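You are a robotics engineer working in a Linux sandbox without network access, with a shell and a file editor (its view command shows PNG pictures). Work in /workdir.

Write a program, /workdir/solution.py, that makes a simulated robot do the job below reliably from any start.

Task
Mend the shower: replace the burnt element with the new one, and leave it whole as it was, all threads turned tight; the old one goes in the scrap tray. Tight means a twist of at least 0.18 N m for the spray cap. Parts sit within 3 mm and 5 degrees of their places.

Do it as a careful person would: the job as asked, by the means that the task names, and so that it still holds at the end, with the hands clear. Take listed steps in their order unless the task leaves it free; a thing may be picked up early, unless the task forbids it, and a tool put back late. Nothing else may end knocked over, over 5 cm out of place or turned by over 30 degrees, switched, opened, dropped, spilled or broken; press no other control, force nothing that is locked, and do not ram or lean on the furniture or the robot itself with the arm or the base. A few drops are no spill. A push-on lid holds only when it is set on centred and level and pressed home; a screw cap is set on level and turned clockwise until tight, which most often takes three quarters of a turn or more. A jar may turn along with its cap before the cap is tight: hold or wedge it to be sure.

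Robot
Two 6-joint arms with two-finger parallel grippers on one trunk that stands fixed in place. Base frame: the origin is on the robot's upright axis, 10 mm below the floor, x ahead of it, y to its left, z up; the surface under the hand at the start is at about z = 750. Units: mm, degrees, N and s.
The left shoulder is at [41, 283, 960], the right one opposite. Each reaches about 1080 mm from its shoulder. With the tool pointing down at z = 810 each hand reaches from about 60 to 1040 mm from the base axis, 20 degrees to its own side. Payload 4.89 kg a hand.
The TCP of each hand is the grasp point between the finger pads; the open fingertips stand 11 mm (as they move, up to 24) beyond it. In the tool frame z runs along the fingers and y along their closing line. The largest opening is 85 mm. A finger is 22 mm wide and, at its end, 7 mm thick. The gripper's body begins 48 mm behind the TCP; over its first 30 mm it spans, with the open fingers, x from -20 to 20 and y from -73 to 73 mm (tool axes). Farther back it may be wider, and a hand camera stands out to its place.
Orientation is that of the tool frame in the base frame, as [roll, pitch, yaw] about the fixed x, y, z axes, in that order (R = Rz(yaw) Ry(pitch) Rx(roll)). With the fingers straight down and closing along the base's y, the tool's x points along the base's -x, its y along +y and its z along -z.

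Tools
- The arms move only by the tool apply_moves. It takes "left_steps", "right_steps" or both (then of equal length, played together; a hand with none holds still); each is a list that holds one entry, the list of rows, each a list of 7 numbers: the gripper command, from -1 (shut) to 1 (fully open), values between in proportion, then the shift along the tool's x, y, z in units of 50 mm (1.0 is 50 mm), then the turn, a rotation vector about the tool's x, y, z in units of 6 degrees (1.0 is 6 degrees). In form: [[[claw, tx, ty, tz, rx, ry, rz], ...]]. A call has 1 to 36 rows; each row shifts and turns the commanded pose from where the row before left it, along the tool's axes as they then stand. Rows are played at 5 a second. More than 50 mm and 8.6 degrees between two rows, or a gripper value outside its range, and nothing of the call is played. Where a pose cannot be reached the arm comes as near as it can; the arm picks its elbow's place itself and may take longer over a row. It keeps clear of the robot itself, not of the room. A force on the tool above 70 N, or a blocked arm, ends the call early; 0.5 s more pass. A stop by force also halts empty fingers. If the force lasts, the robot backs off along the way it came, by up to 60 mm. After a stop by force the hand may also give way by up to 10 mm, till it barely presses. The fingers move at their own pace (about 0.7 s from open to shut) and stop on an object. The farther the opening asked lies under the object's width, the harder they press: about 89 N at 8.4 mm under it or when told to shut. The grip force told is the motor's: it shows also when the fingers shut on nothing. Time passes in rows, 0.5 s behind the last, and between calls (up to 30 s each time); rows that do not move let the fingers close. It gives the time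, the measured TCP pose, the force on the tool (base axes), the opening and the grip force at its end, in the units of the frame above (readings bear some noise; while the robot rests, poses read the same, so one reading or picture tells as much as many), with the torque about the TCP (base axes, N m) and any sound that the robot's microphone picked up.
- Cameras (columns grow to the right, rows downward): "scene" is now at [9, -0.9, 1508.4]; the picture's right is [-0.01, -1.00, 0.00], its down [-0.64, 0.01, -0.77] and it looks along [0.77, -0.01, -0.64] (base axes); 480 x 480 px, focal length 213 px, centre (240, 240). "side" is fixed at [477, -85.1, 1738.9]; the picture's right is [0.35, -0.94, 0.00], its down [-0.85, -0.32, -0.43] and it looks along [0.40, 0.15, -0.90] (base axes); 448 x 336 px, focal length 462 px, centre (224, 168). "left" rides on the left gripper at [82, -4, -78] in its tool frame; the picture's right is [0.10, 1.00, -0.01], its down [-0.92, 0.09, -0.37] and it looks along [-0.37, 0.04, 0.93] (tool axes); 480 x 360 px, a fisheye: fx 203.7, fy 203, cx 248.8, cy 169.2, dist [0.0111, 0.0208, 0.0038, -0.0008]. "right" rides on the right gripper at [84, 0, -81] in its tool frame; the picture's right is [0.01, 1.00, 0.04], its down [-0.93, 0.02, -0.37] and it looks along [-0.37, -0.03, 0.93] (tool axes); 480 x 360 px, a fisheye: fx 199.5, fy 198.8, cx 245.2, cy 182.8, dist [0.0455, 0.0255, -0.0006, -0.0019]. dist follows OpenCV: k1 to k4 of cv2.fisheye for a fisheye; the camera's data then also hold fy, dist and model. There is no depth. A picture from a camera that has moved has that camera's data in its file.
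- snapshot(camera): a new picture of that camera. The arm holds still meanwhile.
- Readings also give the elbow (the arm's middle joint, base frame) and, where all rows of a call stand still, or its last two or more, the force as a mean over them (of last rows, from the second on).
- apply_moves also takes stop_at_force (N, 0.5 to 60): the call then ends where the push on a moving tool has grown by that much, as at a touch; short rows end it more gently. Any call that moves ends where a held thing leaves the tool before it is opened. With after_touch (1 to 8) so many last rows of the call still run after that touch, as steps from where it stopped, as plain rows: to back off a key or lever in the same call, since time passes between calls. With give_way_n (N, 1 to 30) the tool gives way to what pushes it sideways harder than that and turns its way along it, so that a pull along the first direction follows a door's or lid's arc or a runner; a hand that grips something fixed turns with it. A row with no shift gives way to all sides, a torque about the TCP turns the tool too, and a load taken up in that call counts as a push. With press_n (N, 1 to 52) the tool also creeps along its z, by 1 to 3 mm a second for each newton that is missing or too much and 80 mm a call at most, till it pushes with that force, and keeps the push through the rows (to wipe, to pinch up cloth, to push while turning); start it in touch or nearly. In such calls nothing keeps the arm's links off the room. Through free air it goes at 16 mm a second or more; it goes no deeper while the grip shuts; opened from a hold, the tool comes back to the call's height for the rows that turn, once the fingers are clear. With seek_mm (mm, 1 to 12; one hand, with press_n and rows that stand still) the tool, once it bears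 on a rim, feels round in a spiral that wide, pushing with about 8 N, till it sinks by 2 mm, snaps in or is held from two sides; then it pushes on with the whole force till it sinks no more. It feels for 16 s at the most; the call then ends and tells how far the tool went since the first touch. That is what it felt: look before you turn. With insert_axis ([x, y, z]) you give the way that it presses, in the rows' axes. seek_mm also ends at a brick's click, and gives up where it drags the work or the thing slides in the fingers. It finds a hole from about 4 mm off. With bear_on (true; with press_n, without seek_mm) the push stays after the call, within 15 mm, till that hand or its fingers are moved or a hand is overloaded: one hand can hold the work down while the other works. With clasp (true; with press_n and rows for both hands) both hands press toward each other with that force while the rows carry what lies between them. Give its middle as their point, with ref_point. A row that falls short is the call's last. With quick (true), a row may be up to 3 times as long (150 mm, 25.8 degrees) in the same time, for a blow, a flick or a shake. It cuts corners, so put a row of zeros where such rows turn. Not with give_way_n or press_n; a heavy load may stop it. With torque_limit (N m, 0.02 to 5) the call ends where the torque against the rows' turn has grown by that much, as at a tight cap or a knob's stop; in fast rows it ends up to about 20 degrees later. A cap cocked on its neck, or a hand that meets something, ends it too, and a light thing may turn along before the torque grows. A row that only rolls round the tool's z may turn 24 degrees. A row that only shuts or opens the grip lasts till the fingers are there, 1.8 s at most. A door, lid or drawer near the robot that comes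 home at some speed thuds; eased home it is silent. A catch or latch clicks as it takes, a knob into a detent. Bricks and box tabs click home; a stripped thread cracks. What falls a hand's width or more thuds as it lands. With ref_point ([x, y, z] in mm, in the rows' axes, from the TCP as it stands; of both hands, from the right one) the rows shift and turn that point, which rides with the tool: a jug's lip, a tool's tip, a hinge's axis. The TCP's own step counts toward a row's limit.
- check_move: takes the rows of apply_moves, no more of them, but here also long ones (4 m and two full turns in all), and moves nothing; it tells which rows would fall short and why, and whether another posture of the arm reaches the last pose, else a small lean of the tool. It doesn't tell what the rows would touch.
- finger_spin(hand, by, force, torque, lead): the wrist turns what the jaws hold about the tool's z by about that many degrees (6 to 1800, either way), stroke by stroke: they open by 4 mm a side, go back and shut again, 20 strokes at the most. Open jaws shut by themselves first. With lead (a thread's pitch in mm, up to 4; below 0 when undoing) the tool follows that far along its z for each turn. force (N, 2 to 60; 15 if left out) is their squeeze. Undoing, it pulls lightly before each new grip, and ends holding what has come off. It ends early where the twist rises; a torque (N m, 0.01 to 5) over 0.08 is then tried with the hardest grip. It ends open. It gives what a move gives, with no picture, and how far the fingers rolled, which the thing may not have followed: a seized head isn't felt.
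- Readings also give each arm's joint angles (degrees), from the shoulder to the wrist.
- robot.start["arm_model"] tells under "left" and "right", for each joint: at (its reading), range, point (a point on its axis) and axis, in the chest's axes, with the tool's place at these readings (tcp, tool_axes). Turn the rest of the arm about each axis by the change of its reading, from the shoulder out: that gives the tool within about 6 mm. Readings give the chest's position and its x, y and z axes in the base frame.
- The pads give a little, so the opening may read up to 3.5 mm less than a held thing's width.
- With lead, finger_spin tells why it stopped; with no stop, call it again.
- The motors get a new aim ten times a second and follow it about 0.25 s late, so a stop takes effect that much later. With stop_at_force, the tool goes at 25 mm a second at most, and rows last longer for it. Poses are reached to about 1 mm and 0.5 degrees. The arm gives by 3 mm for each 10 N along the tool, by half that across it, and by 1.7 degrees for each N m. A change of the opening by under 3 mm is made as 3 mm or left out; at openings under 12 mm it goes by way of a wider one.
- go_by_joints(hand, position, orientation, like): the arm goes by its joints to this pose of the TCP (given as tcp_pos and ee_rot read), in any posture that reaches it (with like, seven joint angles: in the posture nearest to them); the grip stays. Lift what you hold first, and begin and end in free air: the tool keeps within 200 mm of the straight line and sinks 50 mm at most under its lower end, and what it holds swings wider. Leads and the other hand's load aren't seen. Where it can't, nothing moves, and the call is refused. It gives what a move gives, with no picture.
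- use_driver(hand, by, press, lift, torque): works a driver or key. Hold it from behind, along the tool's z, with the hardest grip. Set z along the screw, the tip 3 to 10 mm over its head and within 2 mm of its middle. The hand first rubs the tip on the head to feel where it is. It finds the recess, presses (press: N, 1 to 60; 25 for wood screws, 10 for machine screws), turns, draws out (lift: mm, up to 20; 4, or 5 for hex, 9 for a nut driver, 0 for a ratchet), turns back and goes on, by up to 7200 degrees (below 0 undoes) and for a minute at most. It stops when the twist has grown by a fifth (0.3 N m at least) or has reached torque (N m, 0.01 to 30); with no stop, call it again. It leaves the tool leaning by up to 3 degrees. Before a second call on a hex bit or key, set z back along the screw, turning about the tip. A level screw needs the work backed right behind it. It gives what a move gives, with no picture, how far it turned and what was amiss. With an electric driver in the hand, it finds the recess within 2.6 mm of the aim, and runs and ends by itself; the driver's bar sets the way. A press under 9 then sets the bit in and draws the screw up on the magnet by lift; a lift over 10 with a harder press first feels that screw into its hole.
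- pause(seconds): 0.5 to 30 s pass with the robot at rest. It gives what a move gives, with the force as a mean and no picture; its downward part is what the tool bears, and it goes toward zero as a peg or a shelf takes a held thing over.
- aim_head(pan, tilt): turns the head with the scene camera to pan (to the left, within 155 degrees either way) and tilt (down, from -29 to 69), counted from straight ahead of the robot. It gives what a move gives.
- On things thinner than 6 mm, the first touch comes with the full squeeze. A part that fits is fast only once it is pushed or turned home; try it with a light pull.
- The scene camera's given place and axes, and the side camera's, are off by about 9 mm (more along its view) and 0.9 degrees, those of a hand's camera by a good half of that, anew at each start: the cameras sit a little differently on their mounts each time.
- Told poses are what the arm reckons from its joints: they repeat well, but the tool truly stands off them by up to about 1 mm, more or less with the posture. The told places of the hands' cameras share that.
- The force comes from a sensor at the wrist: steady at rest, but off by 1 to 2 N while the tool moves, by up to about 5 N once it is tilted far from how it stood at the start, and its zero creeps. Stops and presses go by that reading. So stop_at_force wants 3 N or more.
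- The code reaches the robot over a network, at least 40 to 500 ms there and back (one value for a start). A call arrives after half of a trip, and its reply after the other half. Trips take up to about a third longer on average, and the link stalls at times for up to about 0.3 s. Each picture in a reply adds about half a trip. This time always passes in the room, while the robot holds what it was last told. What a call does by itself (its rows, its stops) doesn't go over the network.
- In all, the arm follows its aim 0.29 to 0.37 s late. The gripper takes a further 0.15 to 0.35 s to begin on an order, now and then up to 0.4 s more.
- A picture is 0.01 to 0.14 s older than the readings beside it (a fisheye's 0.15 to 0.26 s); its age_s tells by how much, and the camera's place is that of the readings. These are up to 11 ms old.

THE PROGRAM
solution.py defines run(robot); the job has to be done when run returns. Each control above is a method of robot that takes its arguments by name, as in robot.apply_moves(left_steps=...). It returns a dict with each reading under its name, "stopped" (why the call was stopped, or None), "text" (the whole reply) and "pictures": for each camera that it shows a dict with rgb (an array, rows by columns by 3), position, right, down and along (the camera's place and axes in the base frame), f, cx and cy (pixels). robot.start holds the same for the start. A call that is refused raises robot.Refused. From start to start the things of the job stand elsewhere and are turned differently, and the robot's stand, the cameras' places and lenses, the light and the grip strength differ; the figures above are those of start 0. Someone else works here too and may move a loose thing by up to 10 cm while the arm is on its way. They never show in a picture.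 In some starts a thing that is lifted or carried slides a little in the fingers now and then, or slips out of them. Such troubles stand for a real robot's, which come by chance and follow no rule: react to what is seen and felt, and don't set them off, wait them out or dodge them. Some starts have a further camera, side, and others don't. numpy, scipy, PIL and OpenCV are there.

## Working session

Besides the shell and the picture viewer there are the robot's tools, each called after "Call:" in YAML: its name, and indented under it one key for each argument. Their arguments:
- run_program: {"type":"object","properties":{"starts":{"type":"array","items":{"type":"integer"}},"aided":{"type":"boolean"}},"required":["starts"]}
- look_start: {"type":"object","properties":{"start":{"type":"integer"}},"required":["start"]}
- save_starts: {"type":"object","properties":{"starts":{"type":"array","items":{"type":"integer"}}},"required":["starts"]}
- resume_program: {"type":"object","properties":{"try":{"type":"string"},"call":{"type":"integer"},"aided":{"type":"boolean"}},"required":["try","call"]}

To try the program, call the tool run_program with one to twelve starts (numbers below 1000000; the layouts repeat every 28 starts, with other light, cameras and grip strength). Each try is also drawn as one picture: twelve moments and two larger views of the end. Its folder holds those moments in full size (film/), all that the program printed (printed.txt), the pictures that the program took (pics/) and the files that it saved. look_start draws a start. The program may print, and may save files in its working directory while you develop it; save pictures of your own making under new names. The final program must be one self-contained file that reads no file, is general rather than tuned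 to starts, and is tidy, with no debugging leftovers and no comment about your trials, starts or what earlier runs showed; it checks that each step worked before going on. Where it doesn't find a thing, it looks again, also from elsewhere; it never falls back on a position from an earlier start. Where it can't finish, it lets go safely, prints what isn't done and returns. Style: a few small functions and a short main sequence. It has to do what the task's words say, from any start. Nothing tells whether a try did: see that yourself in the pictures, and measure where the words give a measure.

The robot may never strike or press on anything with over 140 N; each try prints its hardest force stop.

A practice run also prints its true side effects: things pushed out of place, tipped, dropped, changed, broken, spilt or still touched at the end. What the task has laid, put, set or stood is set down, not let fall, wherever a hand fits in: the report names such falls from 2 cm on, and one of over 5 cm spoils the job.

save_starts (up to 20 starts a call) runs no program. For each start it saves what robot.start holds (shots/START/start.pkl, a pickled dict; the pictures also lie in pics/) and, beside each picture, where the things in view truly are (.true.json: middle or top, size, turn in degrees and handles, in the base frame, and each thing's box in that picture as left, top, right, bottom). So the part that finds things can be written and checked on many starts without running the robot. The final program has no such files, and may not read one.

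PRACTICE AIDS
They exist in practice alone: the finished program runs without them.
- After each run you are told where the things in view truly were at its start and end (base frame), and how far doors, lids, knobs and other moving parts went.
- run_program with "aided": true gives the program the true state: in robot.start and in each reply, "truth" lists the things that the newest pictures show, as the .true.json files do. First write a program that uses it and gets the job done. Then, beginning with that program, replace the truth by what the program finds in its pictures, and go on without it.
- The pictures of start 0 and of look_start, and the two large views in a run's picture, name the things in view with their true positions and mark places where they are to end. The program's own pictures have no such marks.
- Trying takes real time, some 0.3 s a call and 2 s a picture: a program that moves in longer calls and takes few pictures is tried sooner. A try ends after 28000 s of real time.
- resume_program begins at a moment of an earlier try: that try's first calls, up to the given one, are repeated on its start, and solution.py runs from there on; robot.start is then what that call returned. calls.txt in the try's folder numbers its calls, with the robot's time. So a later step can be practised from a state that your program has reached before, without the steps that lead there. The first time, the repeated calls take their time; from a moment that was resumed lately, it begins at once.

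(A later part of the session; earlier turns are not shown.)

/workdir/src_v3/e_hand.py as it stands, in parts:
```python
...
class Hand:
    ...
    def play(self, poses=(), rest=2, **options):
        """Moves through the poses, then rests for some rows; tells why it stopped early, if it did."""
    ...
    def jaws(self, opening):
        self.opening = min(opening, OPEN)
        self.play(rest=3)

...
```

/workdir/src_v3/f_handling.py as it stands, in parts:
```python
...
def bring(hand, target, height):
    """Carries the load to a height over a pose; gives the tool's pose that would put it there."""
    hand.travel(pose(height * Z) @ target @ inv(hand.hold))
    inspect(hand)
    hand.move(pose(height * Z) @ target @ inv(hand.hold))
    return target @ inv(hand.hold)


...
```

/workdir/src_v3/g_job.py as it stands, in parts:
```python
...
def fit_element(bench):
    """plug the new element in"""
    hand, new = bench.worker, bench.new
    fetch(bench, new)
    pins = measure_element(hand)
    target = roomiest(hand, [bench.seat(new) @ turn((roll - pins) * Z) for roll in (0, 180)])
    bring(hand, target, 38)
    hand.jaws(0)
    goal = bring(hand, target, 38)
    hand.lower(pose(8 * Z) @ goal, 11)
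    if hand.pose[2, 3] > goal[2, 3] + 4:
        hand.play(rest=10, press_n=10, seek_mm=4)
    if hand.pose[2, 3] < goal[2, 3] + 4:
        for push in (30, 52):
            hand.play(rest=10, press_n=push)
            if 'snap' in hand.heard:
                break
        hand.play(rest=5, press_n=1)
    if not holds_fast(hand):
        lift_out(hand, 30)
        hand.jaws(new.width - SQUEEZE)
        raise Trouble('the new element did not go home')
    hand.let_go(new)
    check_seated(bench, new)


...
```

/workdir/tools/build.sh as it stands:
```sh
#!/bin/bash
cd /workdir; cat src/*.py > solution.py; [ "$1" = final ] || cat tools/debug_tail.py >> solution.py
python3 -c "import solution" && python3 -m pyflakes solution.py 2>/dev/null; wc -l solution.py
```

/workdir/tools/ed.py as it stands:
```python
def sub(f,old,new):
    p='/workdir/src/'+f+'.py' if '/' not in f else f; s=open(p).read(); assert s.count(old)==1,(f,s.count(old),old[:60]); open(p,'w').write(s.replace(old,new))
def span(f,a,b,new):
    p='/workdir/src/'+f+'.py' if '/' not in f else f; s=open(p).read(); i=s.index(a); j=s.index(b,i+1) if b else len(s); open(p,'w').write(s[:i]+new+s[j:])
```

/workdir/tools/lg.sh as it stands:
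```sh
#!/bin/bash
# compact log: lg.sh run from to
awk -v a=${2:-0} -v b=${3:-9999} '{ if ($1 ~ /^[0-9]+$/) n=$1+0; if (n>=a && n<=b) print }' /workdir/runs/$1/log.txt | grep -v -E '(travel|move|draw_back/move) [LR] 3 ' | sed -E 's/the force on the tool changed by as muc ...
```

View /workdir/runs/020_start21/film.png

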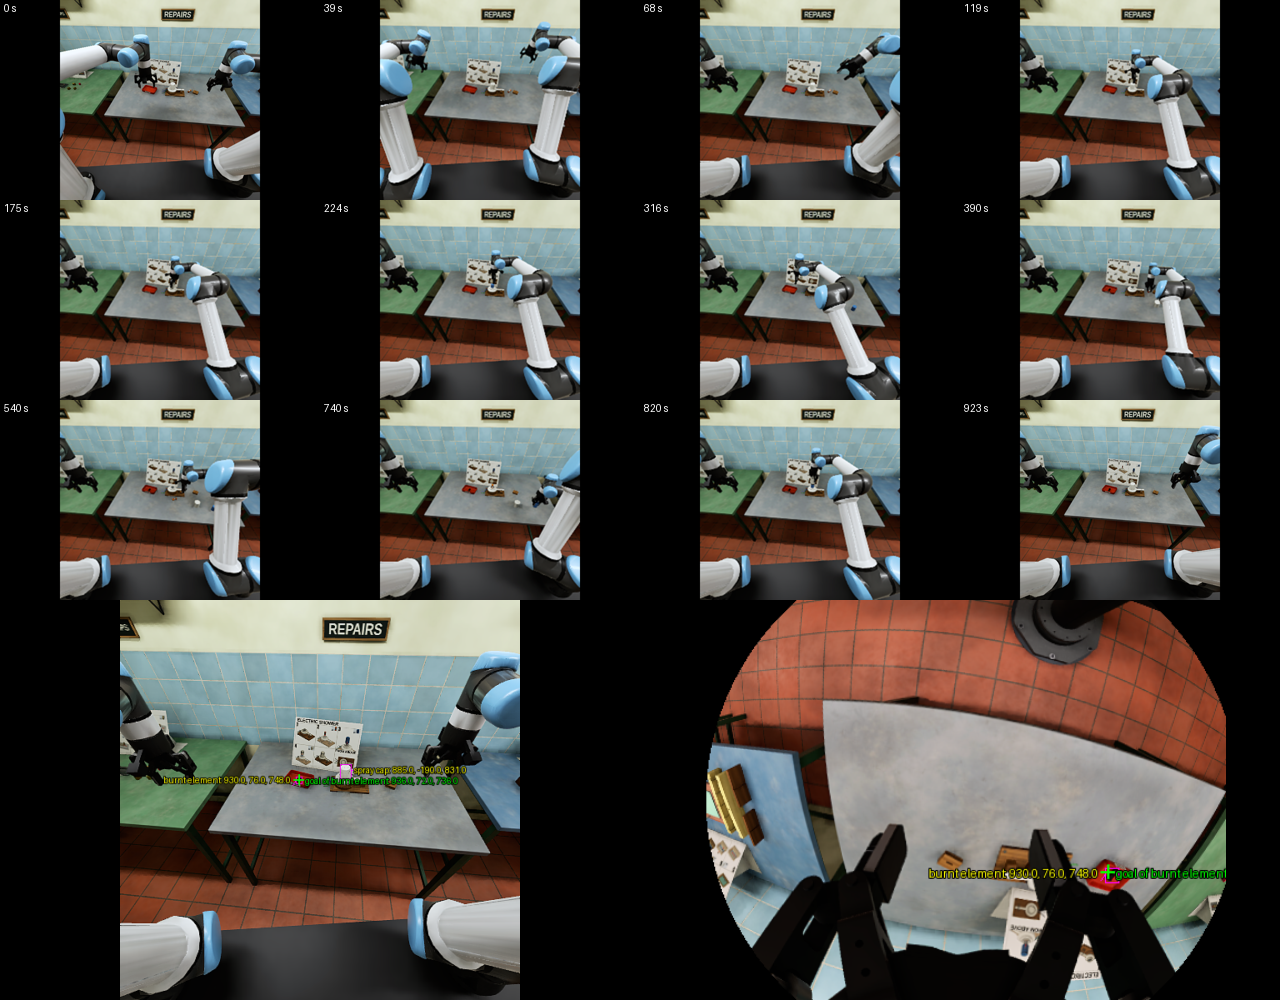

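```bash
cd /workdir && tools/lg.sh 020_start8 128 152 230 | grep -v SNAP; echo; tools/lg.sh 020_start8 220 245 260
```

```text
 > fit burnt element 0.65 mid [871.4 207.5 824.8] ax[0. 0. -90.] d [0. 0. 4.2] [0. 0. 0.]
 > fit burnt element 0.65 mid [871.4 207.5 824.8] ax[0. 0. -90.] d [0. 0. 14.2] [0. 0. 0.]
 > height_in_shower burnt element -4.1875
129 t310 scrap_burnt/take_up/take_out/reach_in/travel L 15 [870.9 207.5 894.6] [179.8 0.1 94.9] F [0.7 0.7 -0.5] Tz 0.01 w 50.5 g 0.0 
131 t314 scrap_burnt/take_up/take_out/reach_in/take/feel L 8 {'saf': 5} [872. 207.9 867.7] [179.8 0.1 94.9] F [0.7 0.3 -0.2] Tz -0.01 w 50.5 g 0.1 
134 t318 scrap_burnt/take_up/take_out/reach_in/take/grasp/jaws L 3 [871.8 207.2 867.6] [-179.8 -0.1 95.4] F [4.2 1.4 -0.5] Tz -0.01 w 22.0 g 23.1 
135 t320 scrap_burnt/take_up/take_out/jaws L 3 [871.8 207.2 867.6] [-179.8 -0.1 95.4] F [5. 1.5 -0.4] Tz -0.03 w 22.0 g 46.0 
136 t324 scrap_burnt/take_up/take_out/lift_out/feel L 17 {'saf': 60} [871.4 206.9 915.1] [-179.8 -0.1 95.4] F [0.7 0.3 -1.1] Tz -0.02 w 22.0 g 46.1 ['heard: pop']
137 t326 scrap_burnt/take_up/take_out/jaws L 3 [871.4 206.9 915.1] [-179.8 -0.1 95.4] F [0.7 0.4 -1. ] Tz -0.02 w 22.0 g 20.8 
138 t329 scrap_burnt/look_at_tray/look_at/travel L 10 [792.1 366.1 914.6] [-180. -0.1 90. ] F [1.1 0.2 -0.7] Tz -0.02 w 22.0 g 20.7 
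140 t334 scrap_burnt/set_down/bring/travel L 19 [776.1 413.1 879.4] [-158.2 25.1 -129.3] F [0.9 2. 0.8] Tz -0.11 w 22.0 g 20.8 
 !! SLID burnt element left [-1.2 -0.1 38.6] 0 -> [2.5 -0.1 39.7] 30 at 140 scrap_burnt/set_down/bring/travel
141 t338 scrap_burnt/set_down/bring/travel L 19 [761.3 454.9 822.6] [179.8 -55. -20.2] F [1.4 2.8 0.3] Tz -0.3 w 22.0 g 20.8 
 > inspect [0.3 0. 11. ] ax[-0.1 0. 89.9]
145 t345 scrap_burnt/set_down/lower/feel L 10 {'saf': 4.0} [761.6 454.8 790. ] [179.8 -55.3 -19.8] F [1. 2.7 3.1] Tz -0.28 w 22.0 g 20.9 
146 t348 scrap_burnt/set_down/lower/feel L 17 {'saf': 4.0} [761.1 455.3 779.2] [179.8 -55.1 -19.7] F [1.6 2.9 2.5] Tz -0.3 w 22.0 g 20.8 STOP row 13 force 
 !! SLID burnt element left [-0.4 1.3 41.5] 55 -> [6.6 1.6 41.3] 73 at 146 scrap_burnt/set_down/lower/feel
 !! MOVED scrap tray base [793. 442. 754.] 0 -> [801. 440. 755.] 0 at 146 scrap_burnt/set_down/lower/feel
147 t350 scrap_burnt/set_down/let_go/release/jaws L 3 [761.1 455.2 779.2] [179.8 -55.1 -19.7] F [1. 3.1 0.7] Tz -0.33 w 38.0 g 0.1 
 !! MOVED scrap tray base [801. 440. 755.] 0 -> [797. 437. 755.] 0 at 147 scrap_burnt/set_down/let_go/release/jaws
148 t352 scrap_burnt/set_down/let_go/draw_back/move L 4 [722.9 468.8 807.7] [179.7 -55.1 -19.7] F [1.8 3.2 -0.3] Tz -0.37 w 38.0 g 0.2 
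150 t356 scrap_burnt/look_at_tray/look_at/travel L 11 [731.1 478.8 914.7] [-179.5 0. -30.3] F [0.8 0.5 -0.5] Tz -0.03 w 38.0 g 0.1 
 > fit burnt element 0.81 mid [780. 444.3 756.1] ax[-68.5 21.5 0. ] d [0. 0.5 1.1] [-6.5 0. 0. ]
 > fit burnt element 0.83 mid [789.1 440.8 756.1] ax[69.1 -20.9 0. ] d [0. 0.5 8.5] [-5.9 0. 0. ]
 > fit burnt element 0.63 mid [777.8 445.3 771.2] ax[0. 0. -90.] d [3.2 1.8 0. ] [0. 0. 0.]
 > find burnt element 0.83 mid [789.1 440.8 756.1] ax[69.1 -20.9 0. ]

220 fit_element/bring/inspect SNAP left heating c [661, 639, 767] y10 t0; new eleme [870, 206, 868] y-77 t1; spray cap [569, 428, 771] y132 t0; burnt ele [789, 439, 756] y-93 t92
 > fit new element 0.76 mid [870.1 208. 866.4] ax[-0.9 -1.1 -88.6] d [0.8 -0.2 -0. ] [1.3 0.4 -0. ]
 > inspect [-1.4 0.3 9.6] ax[-1. -0.1 89. ]
223 t496 fit_element/jaws L 3 [870.1 207.3 903.5] [-180. -1.3 163.3] F [1.1 1.1 -0.1] Tz 0.0 w 22.0 g 45.9 
224 t498 fit_element/bring/travel L 7 [869.9 207.3 904.5] [-179.9 -0.4 163.3] F [0.9 0.2 -0.3] Tz 0.0 w 22.0 g 46.5 
226 fit_element/bring/inspect SNAP left heating c [661, 639, 767] y10 t0; new eleme [871, 207, 868] y-78 t2; spray cap [569, 428, 771] y132 t0; burnt ele [789, 439, 756] y-93 t92
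 > fit new element 0.77 mid [871.1 208.3 867.1] ax[-0.2 0.6 -89.4] d [0.3 0.1 -0. ] [-0.6 0.2 0. ]
 > inspect [-1.4 0.1 9.6] ax[-1. 0.5 88.9]
229 t505 fit_element/lower/feel L 8 {'saf': 4.0} [870.1 208.2 879.7] [-179.6 -0.8 163.2] F [0.8 0.3 0.2] Tz -0.01 w 22.0 g 46.4 
230 t509 fit_element/lower/feel L 15 {'saf': 4.0} [870.6 207.8 866.7] [-179.6 -0.8 163.3] F [0.6 0.4 0.8] Tz 0.0 w 22.0 g 46.2 STOP row 15 force 
231 t512 fit_element L 10 {'press_n': 30} [871.1 207.5 866.1] [-179.9 -0.3 163.3] F [-3.3 2.1 29.3] Tz 0.01 w 22.0 g 45.9 
232 t515 fit_element L 10 {'press_n': 52} [872.1 207.5 848.7] [-180. 0.3 163.2] F [-3.8 1.7 45.7] Tz -0.01 w 21.5 g 45.0 ['heard: snap']
 !! SLID new element left [-1.5 -1.1 36.1] 1 -> [0.7 -1.8 19.7] 1 at 232 fit_element
233 t516 fit_element L 5 {'press_n': 1} [872.1 207.5 848.6] [-179.9 0.1 163.3] F [5.8 -0.4 1.7] Tz 0.01 w 21.5 g 44.8 
234 t518 fit_element/holds_fast/feel L 9 {'saf': 5} [871.7 207.6 848.6] [-179.9 0.2 163.3] F [5.2 -0.8 0.3] Tz -0.01 w 21.5 g 45.0 STOP row 3 force 
235 t520 fit_element/let_go/release/jaws L 3 [871.7 207.5 848.6] [-180. 0.2 163.3] F [0.7 0.6 0.5] Tz -0.01 w 38.0 g 0.1 
236 t522 fit_element/let_go/draw_back/move L 4 [870.9 207.8 898.9] [-179.8 -0.9 163.3] F [0.9 0.5 -0.5] Tz -0.01 w 38.0 g 0.0 
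238 t526 fit_element/check_seated/height_in_shower/look_around/travel L 7 [871.8 207.3 901.7] [-179.8 -0.2 179.9] F [1. -0.1 -0.1] Tz -0.01 w 85.2 g 0.0 
240 fit_element/check_seated/height_in_shower/look_around SNAP left heating c [661, 639, 767] y10 t0; new eleme [871, 206, 829] y-78 t0; spray cap [569, 428, 771] y132 t0; burnt ele [789, 439, 756] y-93 t92
241 t534 fit_element/check_seated/height_in_shower/look_around/travel L 26 [871.6 207.3 901.3] [-180. 0.1 10.3] F [0.7 0.8 -0.4] Tz -0.01 w 85.2 g 0.0 
243 fit_element/check_seated/height_in_shower/look_around SNAP left heating c [661, 639, 767] y10 t0; new eleme [871, 206, 829] y-78 t0; spray cap [569, 428, 771] y132 t0; burnt ele [789, 439, 756] y-93 t92
 > fit new element 0.85 mid [871.4 207.5 827.3] ax[0. 0. -90.] d [-0. 0. 1.7] [0. 0. 0.]
 > fit new element 0.85 mid [871.4 207.5 827.3] ax[0. 0. -90.] d [-0. 0. 11.7] [0. 0. 0.]
 > height_in_shower new element -1.65625
244 t541 fit_cup/fetch/locate/look_for/look_at/travel L 25 [718.1 443.7 909.6] [180. 0.2 -159.1] F [0.9 0.4 -0.1] Tz 0.0 w 85.2 g 0.1 
245 t547 fit_cup/fetch/locate/look_for/look_at/travel L 24 [589.3 639.9 877.9] [-179.9 -0.2 0.3] F [0.8 0.3 0.4] Tz 0.0 w 85.2 g 0.1 
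```

```bash
cd /workdir && for s in 0 3 6 14 21 25 27; do echo == $s; awk '/> measure_element/{p=1} p&&/> inspect|measure_element|press_n|lower\/feel|SLID/{print} /fit_cup/{p=0}' runs/020_start$s/log.txt | sed -E 's/ +/ /g; s/\[ /[/g' | cut -c1-200; done
```

```text
== 0
 > measure_element [0.1 -0.2 9.7] ax[-1.2 1.5 88.1] roll 85.39571434611506
 > inspect [0.1 0.6 9.7] ax[-1.2 -0.2 88.8]
 > inspect [0.1 1.2 9.7] ax[-1.2 -1.1 88.4]
217 t495 fit_element/lower/feel L 8 {'stop_at_force': 4.0} [856.1 69.2 897.1] [178.6 -1.3 179.3] F [-0.3 -0.1 -0.2] Tz -0.01 w 23.7 g 84.5 
218 t499 fit_element/lower/feel L 15 {'stop_at_force': 4.0} [855.8 69.3 883.9] [178.6 -0.8 179.3] F [-0.2 -0.4 0.6] Tz -0.02 w 23.7 g 85.0 STOP row 15 (left hand): the force on the tool changed by as 
219 t502 fit_element L 10 {'press_n': 30} [856.1 69.4 883.2] [178.7 -0.5 179.3] F [-5.1 1.8 31.1] Tz 0.0 w 23.7 g 84.6 
220 t504 fit_element L 10 {'press_n': 52} [855.5 70.2 881.3] [178.8 0.1 179.2] F [-11.3 5. 51.7] Tz -0.03 w 23.7 g 83.0 ['heard: snap']
221 t506 fit_element L 5 {'press_n': 1} [855.7 70.2 881.3] [178.8 -0.5 179.2] F [-3.5 3.9 2.1] Tz -0.03 w 23.7 g 82.5 
== 3
 > measure_element [-0.2 -0.2 6.8] ax[-1.2 1.2 88.3] roll 82.3088020167993
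 > inspect [-0.2 1.1 6.8] ax[-1.2 -1. 88.4]
 > inspect [-0.2 1. 6.8] ax[-1.2 -0.4 88.8]
231 t490 fit_element/lower/feel L 8 {'stop_at_force': 4.0} [850.9 9.7 888.9] [179.9 -1.4 165.3] F [-0.5 0.2 0.7] Tz -0.01 w 23.2 g 88.6 
232 t492 fit_element/lower/feel L 15 {'stop_at_force': 4.0} [851.3 9.2 880.6] [179.4 -1.5 165.5] F [0.4 -0.4 -2. ] Tz 0.13 w 23.2 g 88.6 STOP row 10 (left hand): the force on the tool changed by as mu
233 t500 fit_element L 10 {'press_n': 10, 'seek_mm': 4} [852.4 9.5 876.7] [-179.9 -2.5 166. ] F [-0.6 -0.1 1.7] Tz -0.02 w 22.9 g 88.8 STOP row 10 (left hand): it sank and bears again, or is held from
234 t502 fit_element L 10 {'press_n': 30} [852.1 9.5 876.2] [-179.9 -2. 166.1] F [-3.8 1.4 29. ] Tz 0.01 w 22.9 g 88.6 
235 t505 fit_element L 10 {'press_n': 52} [851.1 10.1 875.3] [-179.7 -1.5 166. ] F [-9.5 4.7 52.5] Tz -0.06 w 22.9 g 88.3 ['heard: snap']
236 t507 fit_element L 5 {'press_n': 1} [851.4 10. 875.3] [-179.7 -1.9 166. ] F [-13. 5.9 2.3] Tz -0.05 w 22.9 g 88.1 
== 6
 > measure_element [-1. 0.1 11.6] ax[-0.8 0.2 89.1] roll 86.58743090016704
 > inspect [-1. 0.5 11.6] ax[-0.8 -0.6 89. ]
 > inspect [-1. 0.5 11.6] ax[-0.8 -0.8 88.8]
222 t493 fit_element/lower/feel R 8 {'stop_at_force': 4.0} [849.1 -148.4 875.2] [178.9 -1. 162.6] F [-0.6 0.3 0.3] Tz 0.01 w 21.9 g 78.3 
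223 t497 fit_element/lower/feel R 16 {'stop_at_force': 4.0} [848.8 -148.5 859.9] [179.1 -0.6 162.1] F [-0.4 -0.6 3.2] Tz -0.01 w 21.9 g 78.4 
224 t499 fit_element R 10 {'press_n': 30} [848.9 -148.3 858.6] [179.4 -0.5 162.1] F [-6. -1.1 29.4] Tz -0.02 w 21.9 g 77.4 ['heard: snap']
225 t501 fit_element R 5 {'press_n': 1} [848.9 -148.3 858.6] [179.4 -0.4 162.1] F [0. 0.9 0.9] Tz 0.01 w 21.9 g 76.9 
== 14
 > measure_element [3.5 0.6 12.5] ax[-3. -2.8 85.9] roll 71.05968591906202
 > inspect [3.5 1.1 12.5] ax[-3. -2.8 85.9]
 > inspect [3.5 0.7 12.5] ax[-3. -2.3 86.2]
225 t589 fit_element/lower/feel L 7 {'stop_at_force': 4.0} [907.7 127.5 869. ] [177.6 -2.9 169.3] F [0. 0.7 1. ] Tz 0.04 w 21.7 g 92.4 
226 t592 fit_element/lower/feel L 16 {'stop_at_force': 4.0} [908.7 128.3 862.6] [177.6 -2.9 169.3] F [0. 0.1 1.7] Tz 0.03 w 21.7 g 93.1 STOP row 9 (left hand): the force on the tool changed by as much
227 t596 fit_element L 10 {'press_n': 10, 'seek_mm': 4} [908. 128.8 854.9] [178.9 -1.8 171.2] F [-3.5 1.5 2.3] Tz 0.05 w 21.7 g 92.5 STOP row 10 (left hand): it sank and bears again, or is held from t
228 t600 fit_element L 10 {'press_n': 30} [907.8 128.8 854.9] [178.9 -1.6 171.2] F [-3. 0.5 31.1] Tz 0.05 w 21.7 g 92.5 
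229 t603 fit_element L 10 {'press_n': 52} [907.6 128.9 854.9] [178.9 -1.3 171.1] F [-4.9 -1. 52.9] Tz 0.0 w 21.7 g 93.6 
230 t605 fit_element L 5 {'press_n': 1} [908. 128.8 854.9] [178.8 -1.7 171.1] F [-5.1 3.5 1.5] Tz 0.01 w 21.7 g 92.9 
== 21
 > measure_element [0.3 -0.2 10.9] ax[2.4 -0.1 87.6] roll 47.254929663141674
 !! SLID new element right [1.1 0.2 36.7] 68 -> [-199.6 7.7 44.8] 95 at 233 fit_element/bring/travel
 > inspect [-28.5 0.1 15.5] ax[87.5 1. 2.3]
273 t619 fit_element/measure_element/travel R 16 [689.5 -125.1 866.2] [-179.9 55. -90.1] F [-2.3 -1.1 1.2] Tz -0.34 w 21.9 g 38.3 
274 t620 fit_element/measure_element/travel R 3 [690.6 -125.1 866.3] [180. 55. -90.1] F [-2.5 -1.2 1.4] Tz -0.36 w 21.9 g 38.1 
275 t623 fit_element/measure_element/travel L 6 [689.9 6.1 866.6] [-179.9 54.7 90.3] F [3.4 -3.7 4.7] Tz -0.35 w 85.2 g 0.1 
276 t625 fit_element/measure_element/travel L 3 [689.5 5.2 865.6] [-179.9 55.2 89.8] F [3.3 -3.5 4.7] Tz -0.35 w 85.2 g 0.0 
277 t626 fit_element/measure_element/show_foot/move R 3 [689.5 -107.7 853.1] [-179.9 55. -89.6] F [-3.5 -1.7 1.6] Tz -0.48 w 21.9 g 39.2 
278 t628 fit_element/measure_element/show_foot/move R 3 [690.6 -106.3 853.4] [-179.9 55. -90.1] F [-2.7 -1.1 1.9] Tz -0.39 w 21.9 g 38.8 
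279 t630 fit_element/measure_element/show_foot/move L 4 [690.2 -31. 840.5] [-179.6 55.1 90.4] F [2.5 -3.3 4.7] Tz -0.25 w 85.2 g 0.2 
280 t631 fit_element/measure_element/show_foot/move L 3 [690.1 -30.9 840.5] [179.5 55.1 89.7] F [2.6 -3.7 4.7] Tz -0.25 w 85.2 g 0.1 
281 fit_element/measure_element/show_foot SNAP left heating c [601, -561, 758] y-104 t0; new eleme [692, -77, 831] y15 t54; spray cap [661, -410, 762] y135 t0; burnt ele [930, 76, 748] y70 t92
282 t637 fit_element/measure_element/show_foot/move R 25 [690.5 -106.3 853.2] [-179.7 -55. 89.8] F [-2.6 -1.2 2.1] Tz -0.38 w 21.6 g 39.0 
283 t639 fit_element/measure_element/show_foot/move R 3 [690.5 -106.3 853.1] [-179.7 -55. 89.9] F [-2.5 -1.1 1.9] Tz -0.37 w 21.6 g 38.3 
284 t640 fit_element/measure_element/show_foot/move L 3 [689.9 -31.9 839.4] [-179.7 54.6 90.4] F [2.4 -3.7 4.7] Tz -0.23 w 85.2 g 0.1 
285 t642 fit_element/measure_element/show_foot/move L 3 [689.9 -31.7 840.6] [179.5 55.1 89.2] F [2.8 -3.6 4.2] Tz -0.28 w 85.2 g 0.0 
286 fit_element/measure_element/show_foot SNAP left heating c [601, -561, 758] y-104 t0; new eleme [690, -75, 833] y-164 t56; spray cap [661, -410, 762] y135 t0; burnt ele [930, 76, 748] y70 t92
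287 fit_element/measure_element SNAP right heating c [601, -561, 758] y-104 t0; new eleme [690, -75, 833] y-164 t56; spray cap [661, -410, 762] y135 t0; burnt ele [930, 76, 748] y70 t92
288 t644 fit_element/measure_element/show_foot/move R 4 [690.3 -113. 843.4] [179.1 -66.2 90.5] F [-3. -0.8 1.1] Tz -0.48 w 21.6 g 38.0 
289 t646 fit_element/measure_element/show_foot/move R 3 [689.3 -111.7 843.6] [-179.6 -65.7 89.9] F [-2.8 -1.3 2. ] Tz -0.46 w 21.6 g 38.9 
290 t647 fit_element/measure_element/show_foot/move L 4 [689.9 -27.8 834.2] [-179.4 66.3 90.6] F [3.3 -5. 5.5] Tz -0.36 w 85.2 g 0.0 
291 t649 fit_element/measure_element/show_foot/move L 3 [689.9 -27.7 834.1] [179.3 65.7 89.5] F [3.2 -5.1 4.7] Tz -0.36 w 85.2 g 0.1 
292 fit_element/measure_element/show_foot SNAP left heating c [601, -561, 758] y-104 t0; new eleme [689, -77, 830] y-168 t66; spray cap [661, -410, 762] y135 t0; burnt ele [930, 76, 748] y70 t92
293 t651 fit_element/measure_element/draw_back/move L 4 [689.8 17.8 855.2] [179.4 65.7 89.5] F [3.3 -4.9 4.9] Tz -0.4 w 85.2 g 0.0 
294 t652 fit_element/measure_element/draw_back/move L 3 [689.9 17.6 854. ] [179.4 65.7 89.5] F [3.4 -4.9 5.1] Tz -0.38 w 85.2 g 0.0 
295 t658 fit_element/measure_element/rest/travel L 22 [479.8 400.9 1124.8] [-179.7 0. -179.9] F [-0.7 -1.9 -0.2] Tz 0.0 w 85.2 g 0.0 
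296 t659 fit_element/measure_element/rest/travel L 3 [480.1 399.3 1124.9] [179.8 0.1 -179.9] F [-1.2 -1.6 -0.2] Tz -0.02 w 85.2 g 0.1 
 > measure_element [1.7 -0.1 11.3] ax[1. -1.2 88.5] roll 63.09406178125375
 > inspect [1.7 -0.4 11.3] ax[1. -0.7 88.8]
 > inspect [1.7 -0.2 11.3] ax[1. -0.5 88.9]
308 t680 fit_element/lower/feel R 8 {'stop_at_force': 4.0} [885.6 -190.3 872.5] [179.5 1. 144.6] F [-0.4 0.1 1. ] Tz 0.0 w 21.6 g 78.7 
309 t684 fit_element/lower/feel R 16 {'stop_at_force': 4.0} [885.8 -190.2 858.1] [179.5 1. 144.6] F [-1.8 0.2 1.9] Tz 0.0 w 21.6 g 78.5 STOP row 16 (right hand): the force on the tool changed by as mu
310 t687 fit_element R 10 {'press_n': 30} [885.7 -190.4 856.6] [179.5 1.1 144.5] F [-10.7 -0.7 30. ] Tz -0.02 w 21.6 g 78.7 ['heard: snap']
311 t689 fit_element R 5 {'press_n': 1} [885.7 -190.5 856.7] [179.5 1.1 144.5] F [-1.3 1.1 -0.5] Tz -0.01 w 21.6 g 78.5 
== 25
 > measure_element [0. 0.3 10. ] ax[-0.1 -1.8 88.2] roll 79.00449990720641
 > inspect [0. 0.6 10. ] ax[-0.1 -1.8 88.2]
 > inspect [0. 0.4 10. ] ax[-0.1 -1.6 88.4]
270 t584 fit_element/lower/feel R 7 {'stop_at_force': 4.0} [837.3 -166.4 880.4] [178. -0.3 163.9] F [0.1 0. 0. ] Tz 0.03 w 24.0 g 40.1 
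271 t588 fit_element/lower/feel R 15 {'stop_at_force': 4.0} [837.8 -166.9 866.3] [178.5 0. 163.5] F [-0.3 -0.3 1.5] Tz 0.04 w 24.0 g 40.2 STOP row 15 (right hand): the force on the tool changed by as 
272 t591 fit_element R 10 {'press_n': 30} [837.9 -166.4 863.5] [178.7 0.5 163.6] F [-7.2 -1.8 29.5] Tz 0.05 w 24.0 g 39.3 ['heard: snap']
273 t592 fit_element R 5 {'press_n': 1} [837.9 -166.5 863.5] [178.7 0.2 163.6] F [-0.7 0.2 0.8] Tz 0.05 w 24.0 g 39.2 
== 27
 > measure_element [2.5 -0.3 12.7] ax[1.3 2.5 87.2] roll 92.94974697029322
 > inspect [2.5 0. 12.7] ax[1.3 1.5 88. ]
 > inspect [2.5 -0.1 12.7] ax[1.3 1.8 87.8]
277 t665 fit_element/lower/feel R 8 {'stop_at_force': 4.0} [829.2 -102.2 870.9] [-178.1 1.5 178.2] F [0. -0.3 0.5] Tz 0.0 w 21.6 g 67.0 
278 t669 fit_element/lower/feel R 16 {'stop_at_force': 4.0} [829.4 -102.8 856.5] [-178.6 0.9 177.6] F [-0.1 0.7 0.8] Tz 0.01 w 21.6 g 66.5 STOP row 16 (right hand): the force on the tool changed by as
279 t672 fit_element R 10 {'press_n': 30} [829.4 -102.2 855.2] [-178.8 1.1 177.7] F [-5.7 0.1 28.4] Tz 0.03 w 21.2 g 66.6 ['heard: snap']
280 t674 fit_element R 5 {'press_n': 1} [829.4 -102.2 855.2] [-178.8 1.1 177.7] F [-0.4 -0.3 0. ] Tz 0.03 w 21.2 g 66.6 
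```

```bash
cd /workdir; grep -n '^227 ' runs/020_start14/log.txt | cut -c200-500; ls exp tools
```

```text
ld from two sides; the commanded pose is now the measured one ['the left tool went since the first touch: [-0.4, 0.8, -8.4]', 'heard: snap']
exp:
c1.py
c10.py
c11.py
c2.py
c3.py
c4.py
c5.py
c6.py
c7.py
c8.py
c9.py
d1.py
d2.py
d3.py
d4.py
d5.py
d6.py
d7.py
d8.py
d9.py
e1.py
e2.py
e3.py
e4.py
e5.py
e6.py
e7.py
e8.py
e9.py
lib0.py
r1.py
r2.py
t_find.py
t_fp.py
x1.py

tools:
build.sh
debug_tail.py
dev.py
ed.py
lg.sh
ls.py
mont.py
show_survey.py
```

```bash
cd /workdir && for s in 0 8 25 27; do echo == $s; grep -E 'fit_cap|tighten_cap|> height_in_shower spray' runs/020_start$s/log.txt | grep -E 'twist|lower|height_in_shower spray' | sed -E 's/ +/ /g; s/\[ /[/g' | cut -c1-190; done
```

```text
== 0
 > height_in_shower spray cap -0.09546995486471133
347 t783 fit_cap/lower/feel L 16 {'stop_at_force': 4.0} [854.8 72. 891.1] [-179.6 -0.1 -59.9] F [0.1 0.2 0.4] Tz 0.0 w 56.8 g 34.8 
348 t786 fit_cap/lower/feel L 17 {'stop_at_force': 4.0} [855.6 71.3 877. ] [-179.9 -0.5 -59.9] F [0.4 0.3 0.4] Tz 0.01 w 56.8 g 34.1 STOP row 15 (left hand): the force on the tool changed by
349 t794 fit_cap/twist L 35 {'press_n': 5, 'torque_limit': 0.3} [855.5 71.5 874.9] [-179.9 -0.4 60.1] F [-0.4 2.6 5.3] Tz 0.03 w 56.8 g 34.6 
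354 t816 fit_cap/twist L 35 {'press_n': 5, 'torque_limit': 0.3} [855.6 71.7 872.8] [179.9 0.3 60. ] F [-0.6 -0.3 5.5] Tz 0.03 w 56.8 g 34.9 
359 t834 fit_cap/twist L 35 {'press_n': 5, 'torque_limit': 0.3} [855.4 71.2 871.4] [179.7 0.1 168.5] F [-0.1 -0.2 0.7] Tz -0.28 w 56.8 g 35.4 STOP row 19 (left hand): the torque grew by the 
 > height_in_shower spray cap -0.5749362685577353
375 t870 tighten_cap/twist L 3 [855.8 71.3 872.1] [180. 0.1 179.6] F [0.4 -0.4 0.3] Tz 0.25 w 55.7 g 25.6 
376 t871 tighten_cap/twist L 3 [855.8 71.3 872.1] [180. 0.1 179.1] F [0.1 0.2 0.2] Tz 0.27 w 55.7 g 25.7 
377 t873 tighten_cap/twist L 3 [855.8 71.3 872.1] [180. 0.1 178.1] F [0.3 0.4 0.4] Tz 0.28 w 55.7 g 25.5 
378 t874 tighten_cap/twist L 3 [855.8 71.3 872.1] [-180. 0.1 177.6] F [0.2 0.5 0.2] Tz 0.27 w 55.7 g 24.8 
379 t876 tighten_cap/twist L 3 [855.8 71.3 872.1] [-180. 0.1 176.4] F [0.5 0. -0.4] Tz 0.28 w 55.7 g 25.2 
380 t877 tighten_cap/twist L 3 [855.8 71.3 872.1] [-180. 0.1 175.9] F [0.3 0.2 -0.1] Tz 0.26 w 55.7 g 25.0 
381 t879 tighten_cap/twist L 3 [855.8 71.3 872.1] [-180. 0.1 175.6] F [0.4 -0.6 -0.1] Tz 0.78 w 55.7 g 25.7 
== 8
 > height_in_shower spray cap 0.4645611166104118
297 t658 fit_cap/lower/feel L 15 {'stop_at_force': 4.0} [871.3 207.1 871. ] [-179.9 0.7 179.9] F [0.5 0.9 0.2] Tz -0.01 w 52.0 g 18.7 
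298 t661 fit_cap/lower/feel L 16 {'stop_at_force': 4.0} [871.4 207.5 859.9] [179.8 0.6 -179.7] F [0.7 1.1 0.5] Tz -0.01 w 52.0 g 18.5 STOP row 12 (left hand): the force on the tool changed b
299 t666 fit_cap/twist L 25 {'press_n': 5, 'torque_limit': 0.3} [871.8 207.6 858.6] [179.9 0.8 10.3] F [-1. 0.7 4.1] Tz 0.0 w 52.0 g 17.9 
304 t684 fit_cap/twist L 25 {'press_n': 5, 'torque_limit': 0.3} [871.7 207.4 857.5] [-179.8 0.1 10.2] F [-0.3 0.8 5. ] Tz 0.0 w 52.8 g 18.6 
309 t701 fit_cap/twist L 25 {'press_n': 5, 'torque_limit': 0.3} [871.7 207.8 857. ] [179.8 -0.4 10.3] F [0.1 0.8 5.2] Tz 0.01 w 53.2 g 22.9 
314 t719 fit_cap/twist L 25 {'press_n': 5, 'torque_limit': 0.3} [871.8 207.6 854.8] [179.8 0. 9.9] F [0.7 0.4 5.2] Tz 0.0 w 52.5 g 19.2 
319 t736 fit_cap/twist L 25 {'press_n': 5, 'torque_limit': 0.3} [871.1 206.6 853.6] [-179.7 -0.2 54.1] F [-2.4 0.5 0.7] Tz -0.2 w 53.2 g 21.9 STOP row 18 (left hand): the torque grew by the 
 > height_in_shower spray cap -0.5646651130942928
335 t771 tighten_cap/twist L 3 [871.5 208. 854.7] [-179.9 0.2 94.9] F [-1.2 3.5 -0.2] Tz 0.17 w 52.0 g 18.2 
336 t772 tighten_cap/twist L 3 [871.5 207.9 854.7] [-179.9 0.2 93.9] F [-1.2 3.5 0.1] Tz 0.19 w 52.0 g 18.1 
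337 t774 tighten_cap/twist L 3 [871.5 207.9 854.7] [-179.8 0.2 93.2] F [-1.1 3.4 -0.1] Tz 0.16 w 52.0 g 18.9 
338 t775 tighten_cap/twist L 3 [871.5 207.9 854.7] [-179.8 0.1 92.6] F [0.6 0.8 -0.3] Tz 0.2 w 52.0 g 19.1 
339 t777 tighten_cap/twist L 3 [871.5 207.9 854.7] [-179.9 0. 92.3] F [0.7 0.5 -0.3] Tz 0.72 w 52.0 g 19.2 
== 25
 > height_in_shower spray cap -0.167884784216767
335 t717 fit_cap/lower/feel R 16 {'stop_at_force': 4.0} [838.2 -166.3 874.1] [179.9 -0.2 -60.1] F [0. 0.4 0.1] Tz 0.01 w 57.2 g 19.7 
336 t720 fit_cap/lower/feel R 17 {'stop_at_force': 4.0} [838.1 -166.4 862.6] [179.9 -0.2 -60.1] F [-0.2 -0.1 0.6] Tz 0.01 w 57.2 g 19.7 STOP row 12 (right hand): the force on the tool change
337 t728 fit_cap/twist R 35 {'press_n': 5, 'torque_limit': 0.3} [837.8 -165.7 860.4] [179.9 -0.5 60.2] F [-4.2 1.9 4.2] Tz 0.04 w 57.2 g 19.8 
342 t748 fit_cap/twist R 35 {'press_n': 5, 'torque_limit': 0.3} [837.8 -166.1 858.2] [-179.9 0.1 60.1] F [0.6 2. 3.6] Tz 0.03 w 57.2 g 19.9 
347 t770 fit_cap/twist R 35 {'press_n': 5, 'torque_limit': 0.3} [838. -165.4 855.7] [-180. 0.1 60. ] F [-1.8 -2.9 3.9] Tz 0.02 w 57.2 g 20.5 
352 t785 fit_cap/twist R 35 {'press_n': 5, 'torque_limit': 0.3} [837.6 -166.4 854.6] [179.9 0. -110.2] F [0.4 2.3 0. ] Tz -0.14 w 57.6 g 21.9 STOP row 9 (right hand): the torque grew by the 
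 > height_in_shower spray cap -0.380434244302819
367 t815 tighten_cap/twist R 3 [838. -166. 856.] [179.9 0. 179.7] F [0. 0. 0.9] Tz 0.16 w 56.8 g 20.3 
368 t817 tighten_cap/twist R 3 [838. -166. 856.] [179.9 0. 178.7] F [-0.4 -0.3 1. ] Tz 0.17 w 56.8 g 20.3 
369 t818 tighten_cap/twist R 3 [838. -166. 856.] [179.9 0. 177.9] F [-0.5 -0.5 0.7] Tz 0.17 w 56.8 g 20.0 
370 t820 tighten_cap/twist R 3 [838. -166. 856.] [179.9 0. 177.2] F [-0.3 -0.6 0.5] Tz 0.17 w 56.8 g 19.6 
371 t821 tighten_cap/twist R 3 [838. -166. 856.] [179.9 0. 176.5] F [-0.3 -0.4 0.2] Tz 0.17 w 56.8 g 19.8 
372 t822 tighten_cap/twist R 3 [838. -166. 856.] [179.9 0. 175.7] F [-0.5 -0.5 0. ] Tz 0.15 w 56.8 g 20.1 
373 t824 tighten_cap/twist R 3 [838. -166. 856.] [179.9 0. 174.7] F [-0.5 -0.6 0.2] Tz 0.16 w 56.8 g 20.0 
374 t825 tighten_cap/twist R 3 [838. -166. 856.] [179.9 0. 174. ] F [-0.2 -0.2 0.1] Tz 0.15 w 56.8 g 20.2 
375 t826 tighten_cap/twist R 3 [838. -166. 856.] [179.9 0. 173.4] F [-0.2 -0.2 0.3] Tz 0.25 w 56.8 g 19.8 
376 t828 tighten_cap/twist R 3 [838. -166. 856.] [179.9 0.1 173. ] F [-0.3 -0.5 0.3] Tz 0.5 w 56.8 g 20.3 
== 27
 > height_in_shower spray cap -0.13874517363035466
342 t815 fit_cap/lower/feel R 14 {'stop_at_force': 4.0} [825.8 -102.6 859.7] [179.9 0.1 0.1] F [0.6 0.6 0.6] Tz 0.01 w 50.8 g 27.5 
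343 t818 fit_cap/lower/feel R 16 {'stop_at_force': 4.0} [825.8 -102.7 848.2] [-180. 0.1 0.1] F [0.6 0.1 0.7] Tz 0.02 w 50.8 g 27.5 STOP row 11 (right hand): the force on the tool changed by 
344 t824 fit_cap/twist R 28 {'press_n': 5, 'torque_limit': 0.3} [827.6 -102.9 847.1] [179.9 0.1 169.7] F [-4.2 -1.1 6. ] Tz 0.04 w 50.8 g 27.2 
349 t843 fit_cap/twist R 28 {'press_n': 5, 'torque_limit': 0.3} [826.6 -102.8 844.9] [180. -0.2 170.4] F [-4.4 -1.4 5.8] Tz 0.04 w 51.3 g 33.4 
354 t862 fit_cap/twist R 28 {'press_n': 5, 'torque_limit': 0.3} [826.1 -102.7 843.8] [179.8 0.5 170. ] F [3.8 -0.1 3.9] Tz 0.04 w 50.4 g 24.0 
359 t880 fit_cap/twist R 28 {'press_n': 5, 'torque_limit': 0.3} [826.3 -102.5 842.5] [179.9 0. 170.2] F [-4.5 -1.3 4. ] Tz 0.04 w 50.8 g 27.2 
364 t897 fit_cap/twist R 28 {'press_n': 5, 'torque_limit': 0.3} [827.1 -102.3 840.9] [179.9 0.2 -106.3] F [1.9 2.3 0.6] Tz -0.18 w 51.3 g 33.6 STOP row 16 (right hand): the torque grew by th
 > height_in_shower spray cap -0.4858431144164115
379 t932 tighten_cap/twist R 3 [827. -103. 841.8] [-180. 0. -95.2] F [-3.5 -0.4 0.7] Tz 0.2 w 50.8 g 26.6 
380 t933 tighten_cap/twist R 3 [827. -103. 841.8] [-180. 0. -95.9] F [-2.8 -0.4 0.5] Tz 0.2 w 50.8 g 26.7 
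381 t935 tighten_cap/twist R 3 [826.9 -103. 841.8] [180. 0. -96.8] F [-3.3 -0.1 0.8] Tz 0.19 w 50.8 g 27.1 
382 t936 tighten_cap/twist R 3 [826.9 -103. 841.8] [-180. 0. -97.4] F [-3.2 -0.1 0.7] Tz 0.2 w 50.8 g 26.6 
383 t938 tighten_cap/twist R 3 [826.9 -103. 841.8] [180. 0. -98.2] F [-3.4 -0.1 0.7] Tz 0.25 w 50.8 g 26.5 
384 t939 tighten_cap/twist R 3 [826.9 -103. 841.8] [180. 0. -98.2] F [-3.3 -0.3 0.9] Tz 0.75 w 50.8 g 26.9 
```

```bash
cd /workdir && python3 - <<'E'
import sys; sys.path.insert(0,'tools')
from ed import *
sub('src/g_job.py','''    bring(hand, target, 38)
    hand.jaws(0)
    goal = bring(hand, target, 38)
''','''    goal = bring(hand, target, 38)
    hand.jaws(0)
''')
sub('src/g_job.py','''        for push in (30, 52):
            hand.play(rest=10, press_n=push)
            if 'snap' in hand.heard:
                break
''','''        for push in (25, 34, 43, 52):
            if 'snap' not in hand.heard:
                hand.play(rest=7, press_n=push)
''')
E
tools/build.sh
```

```text
1568 solution.py
```

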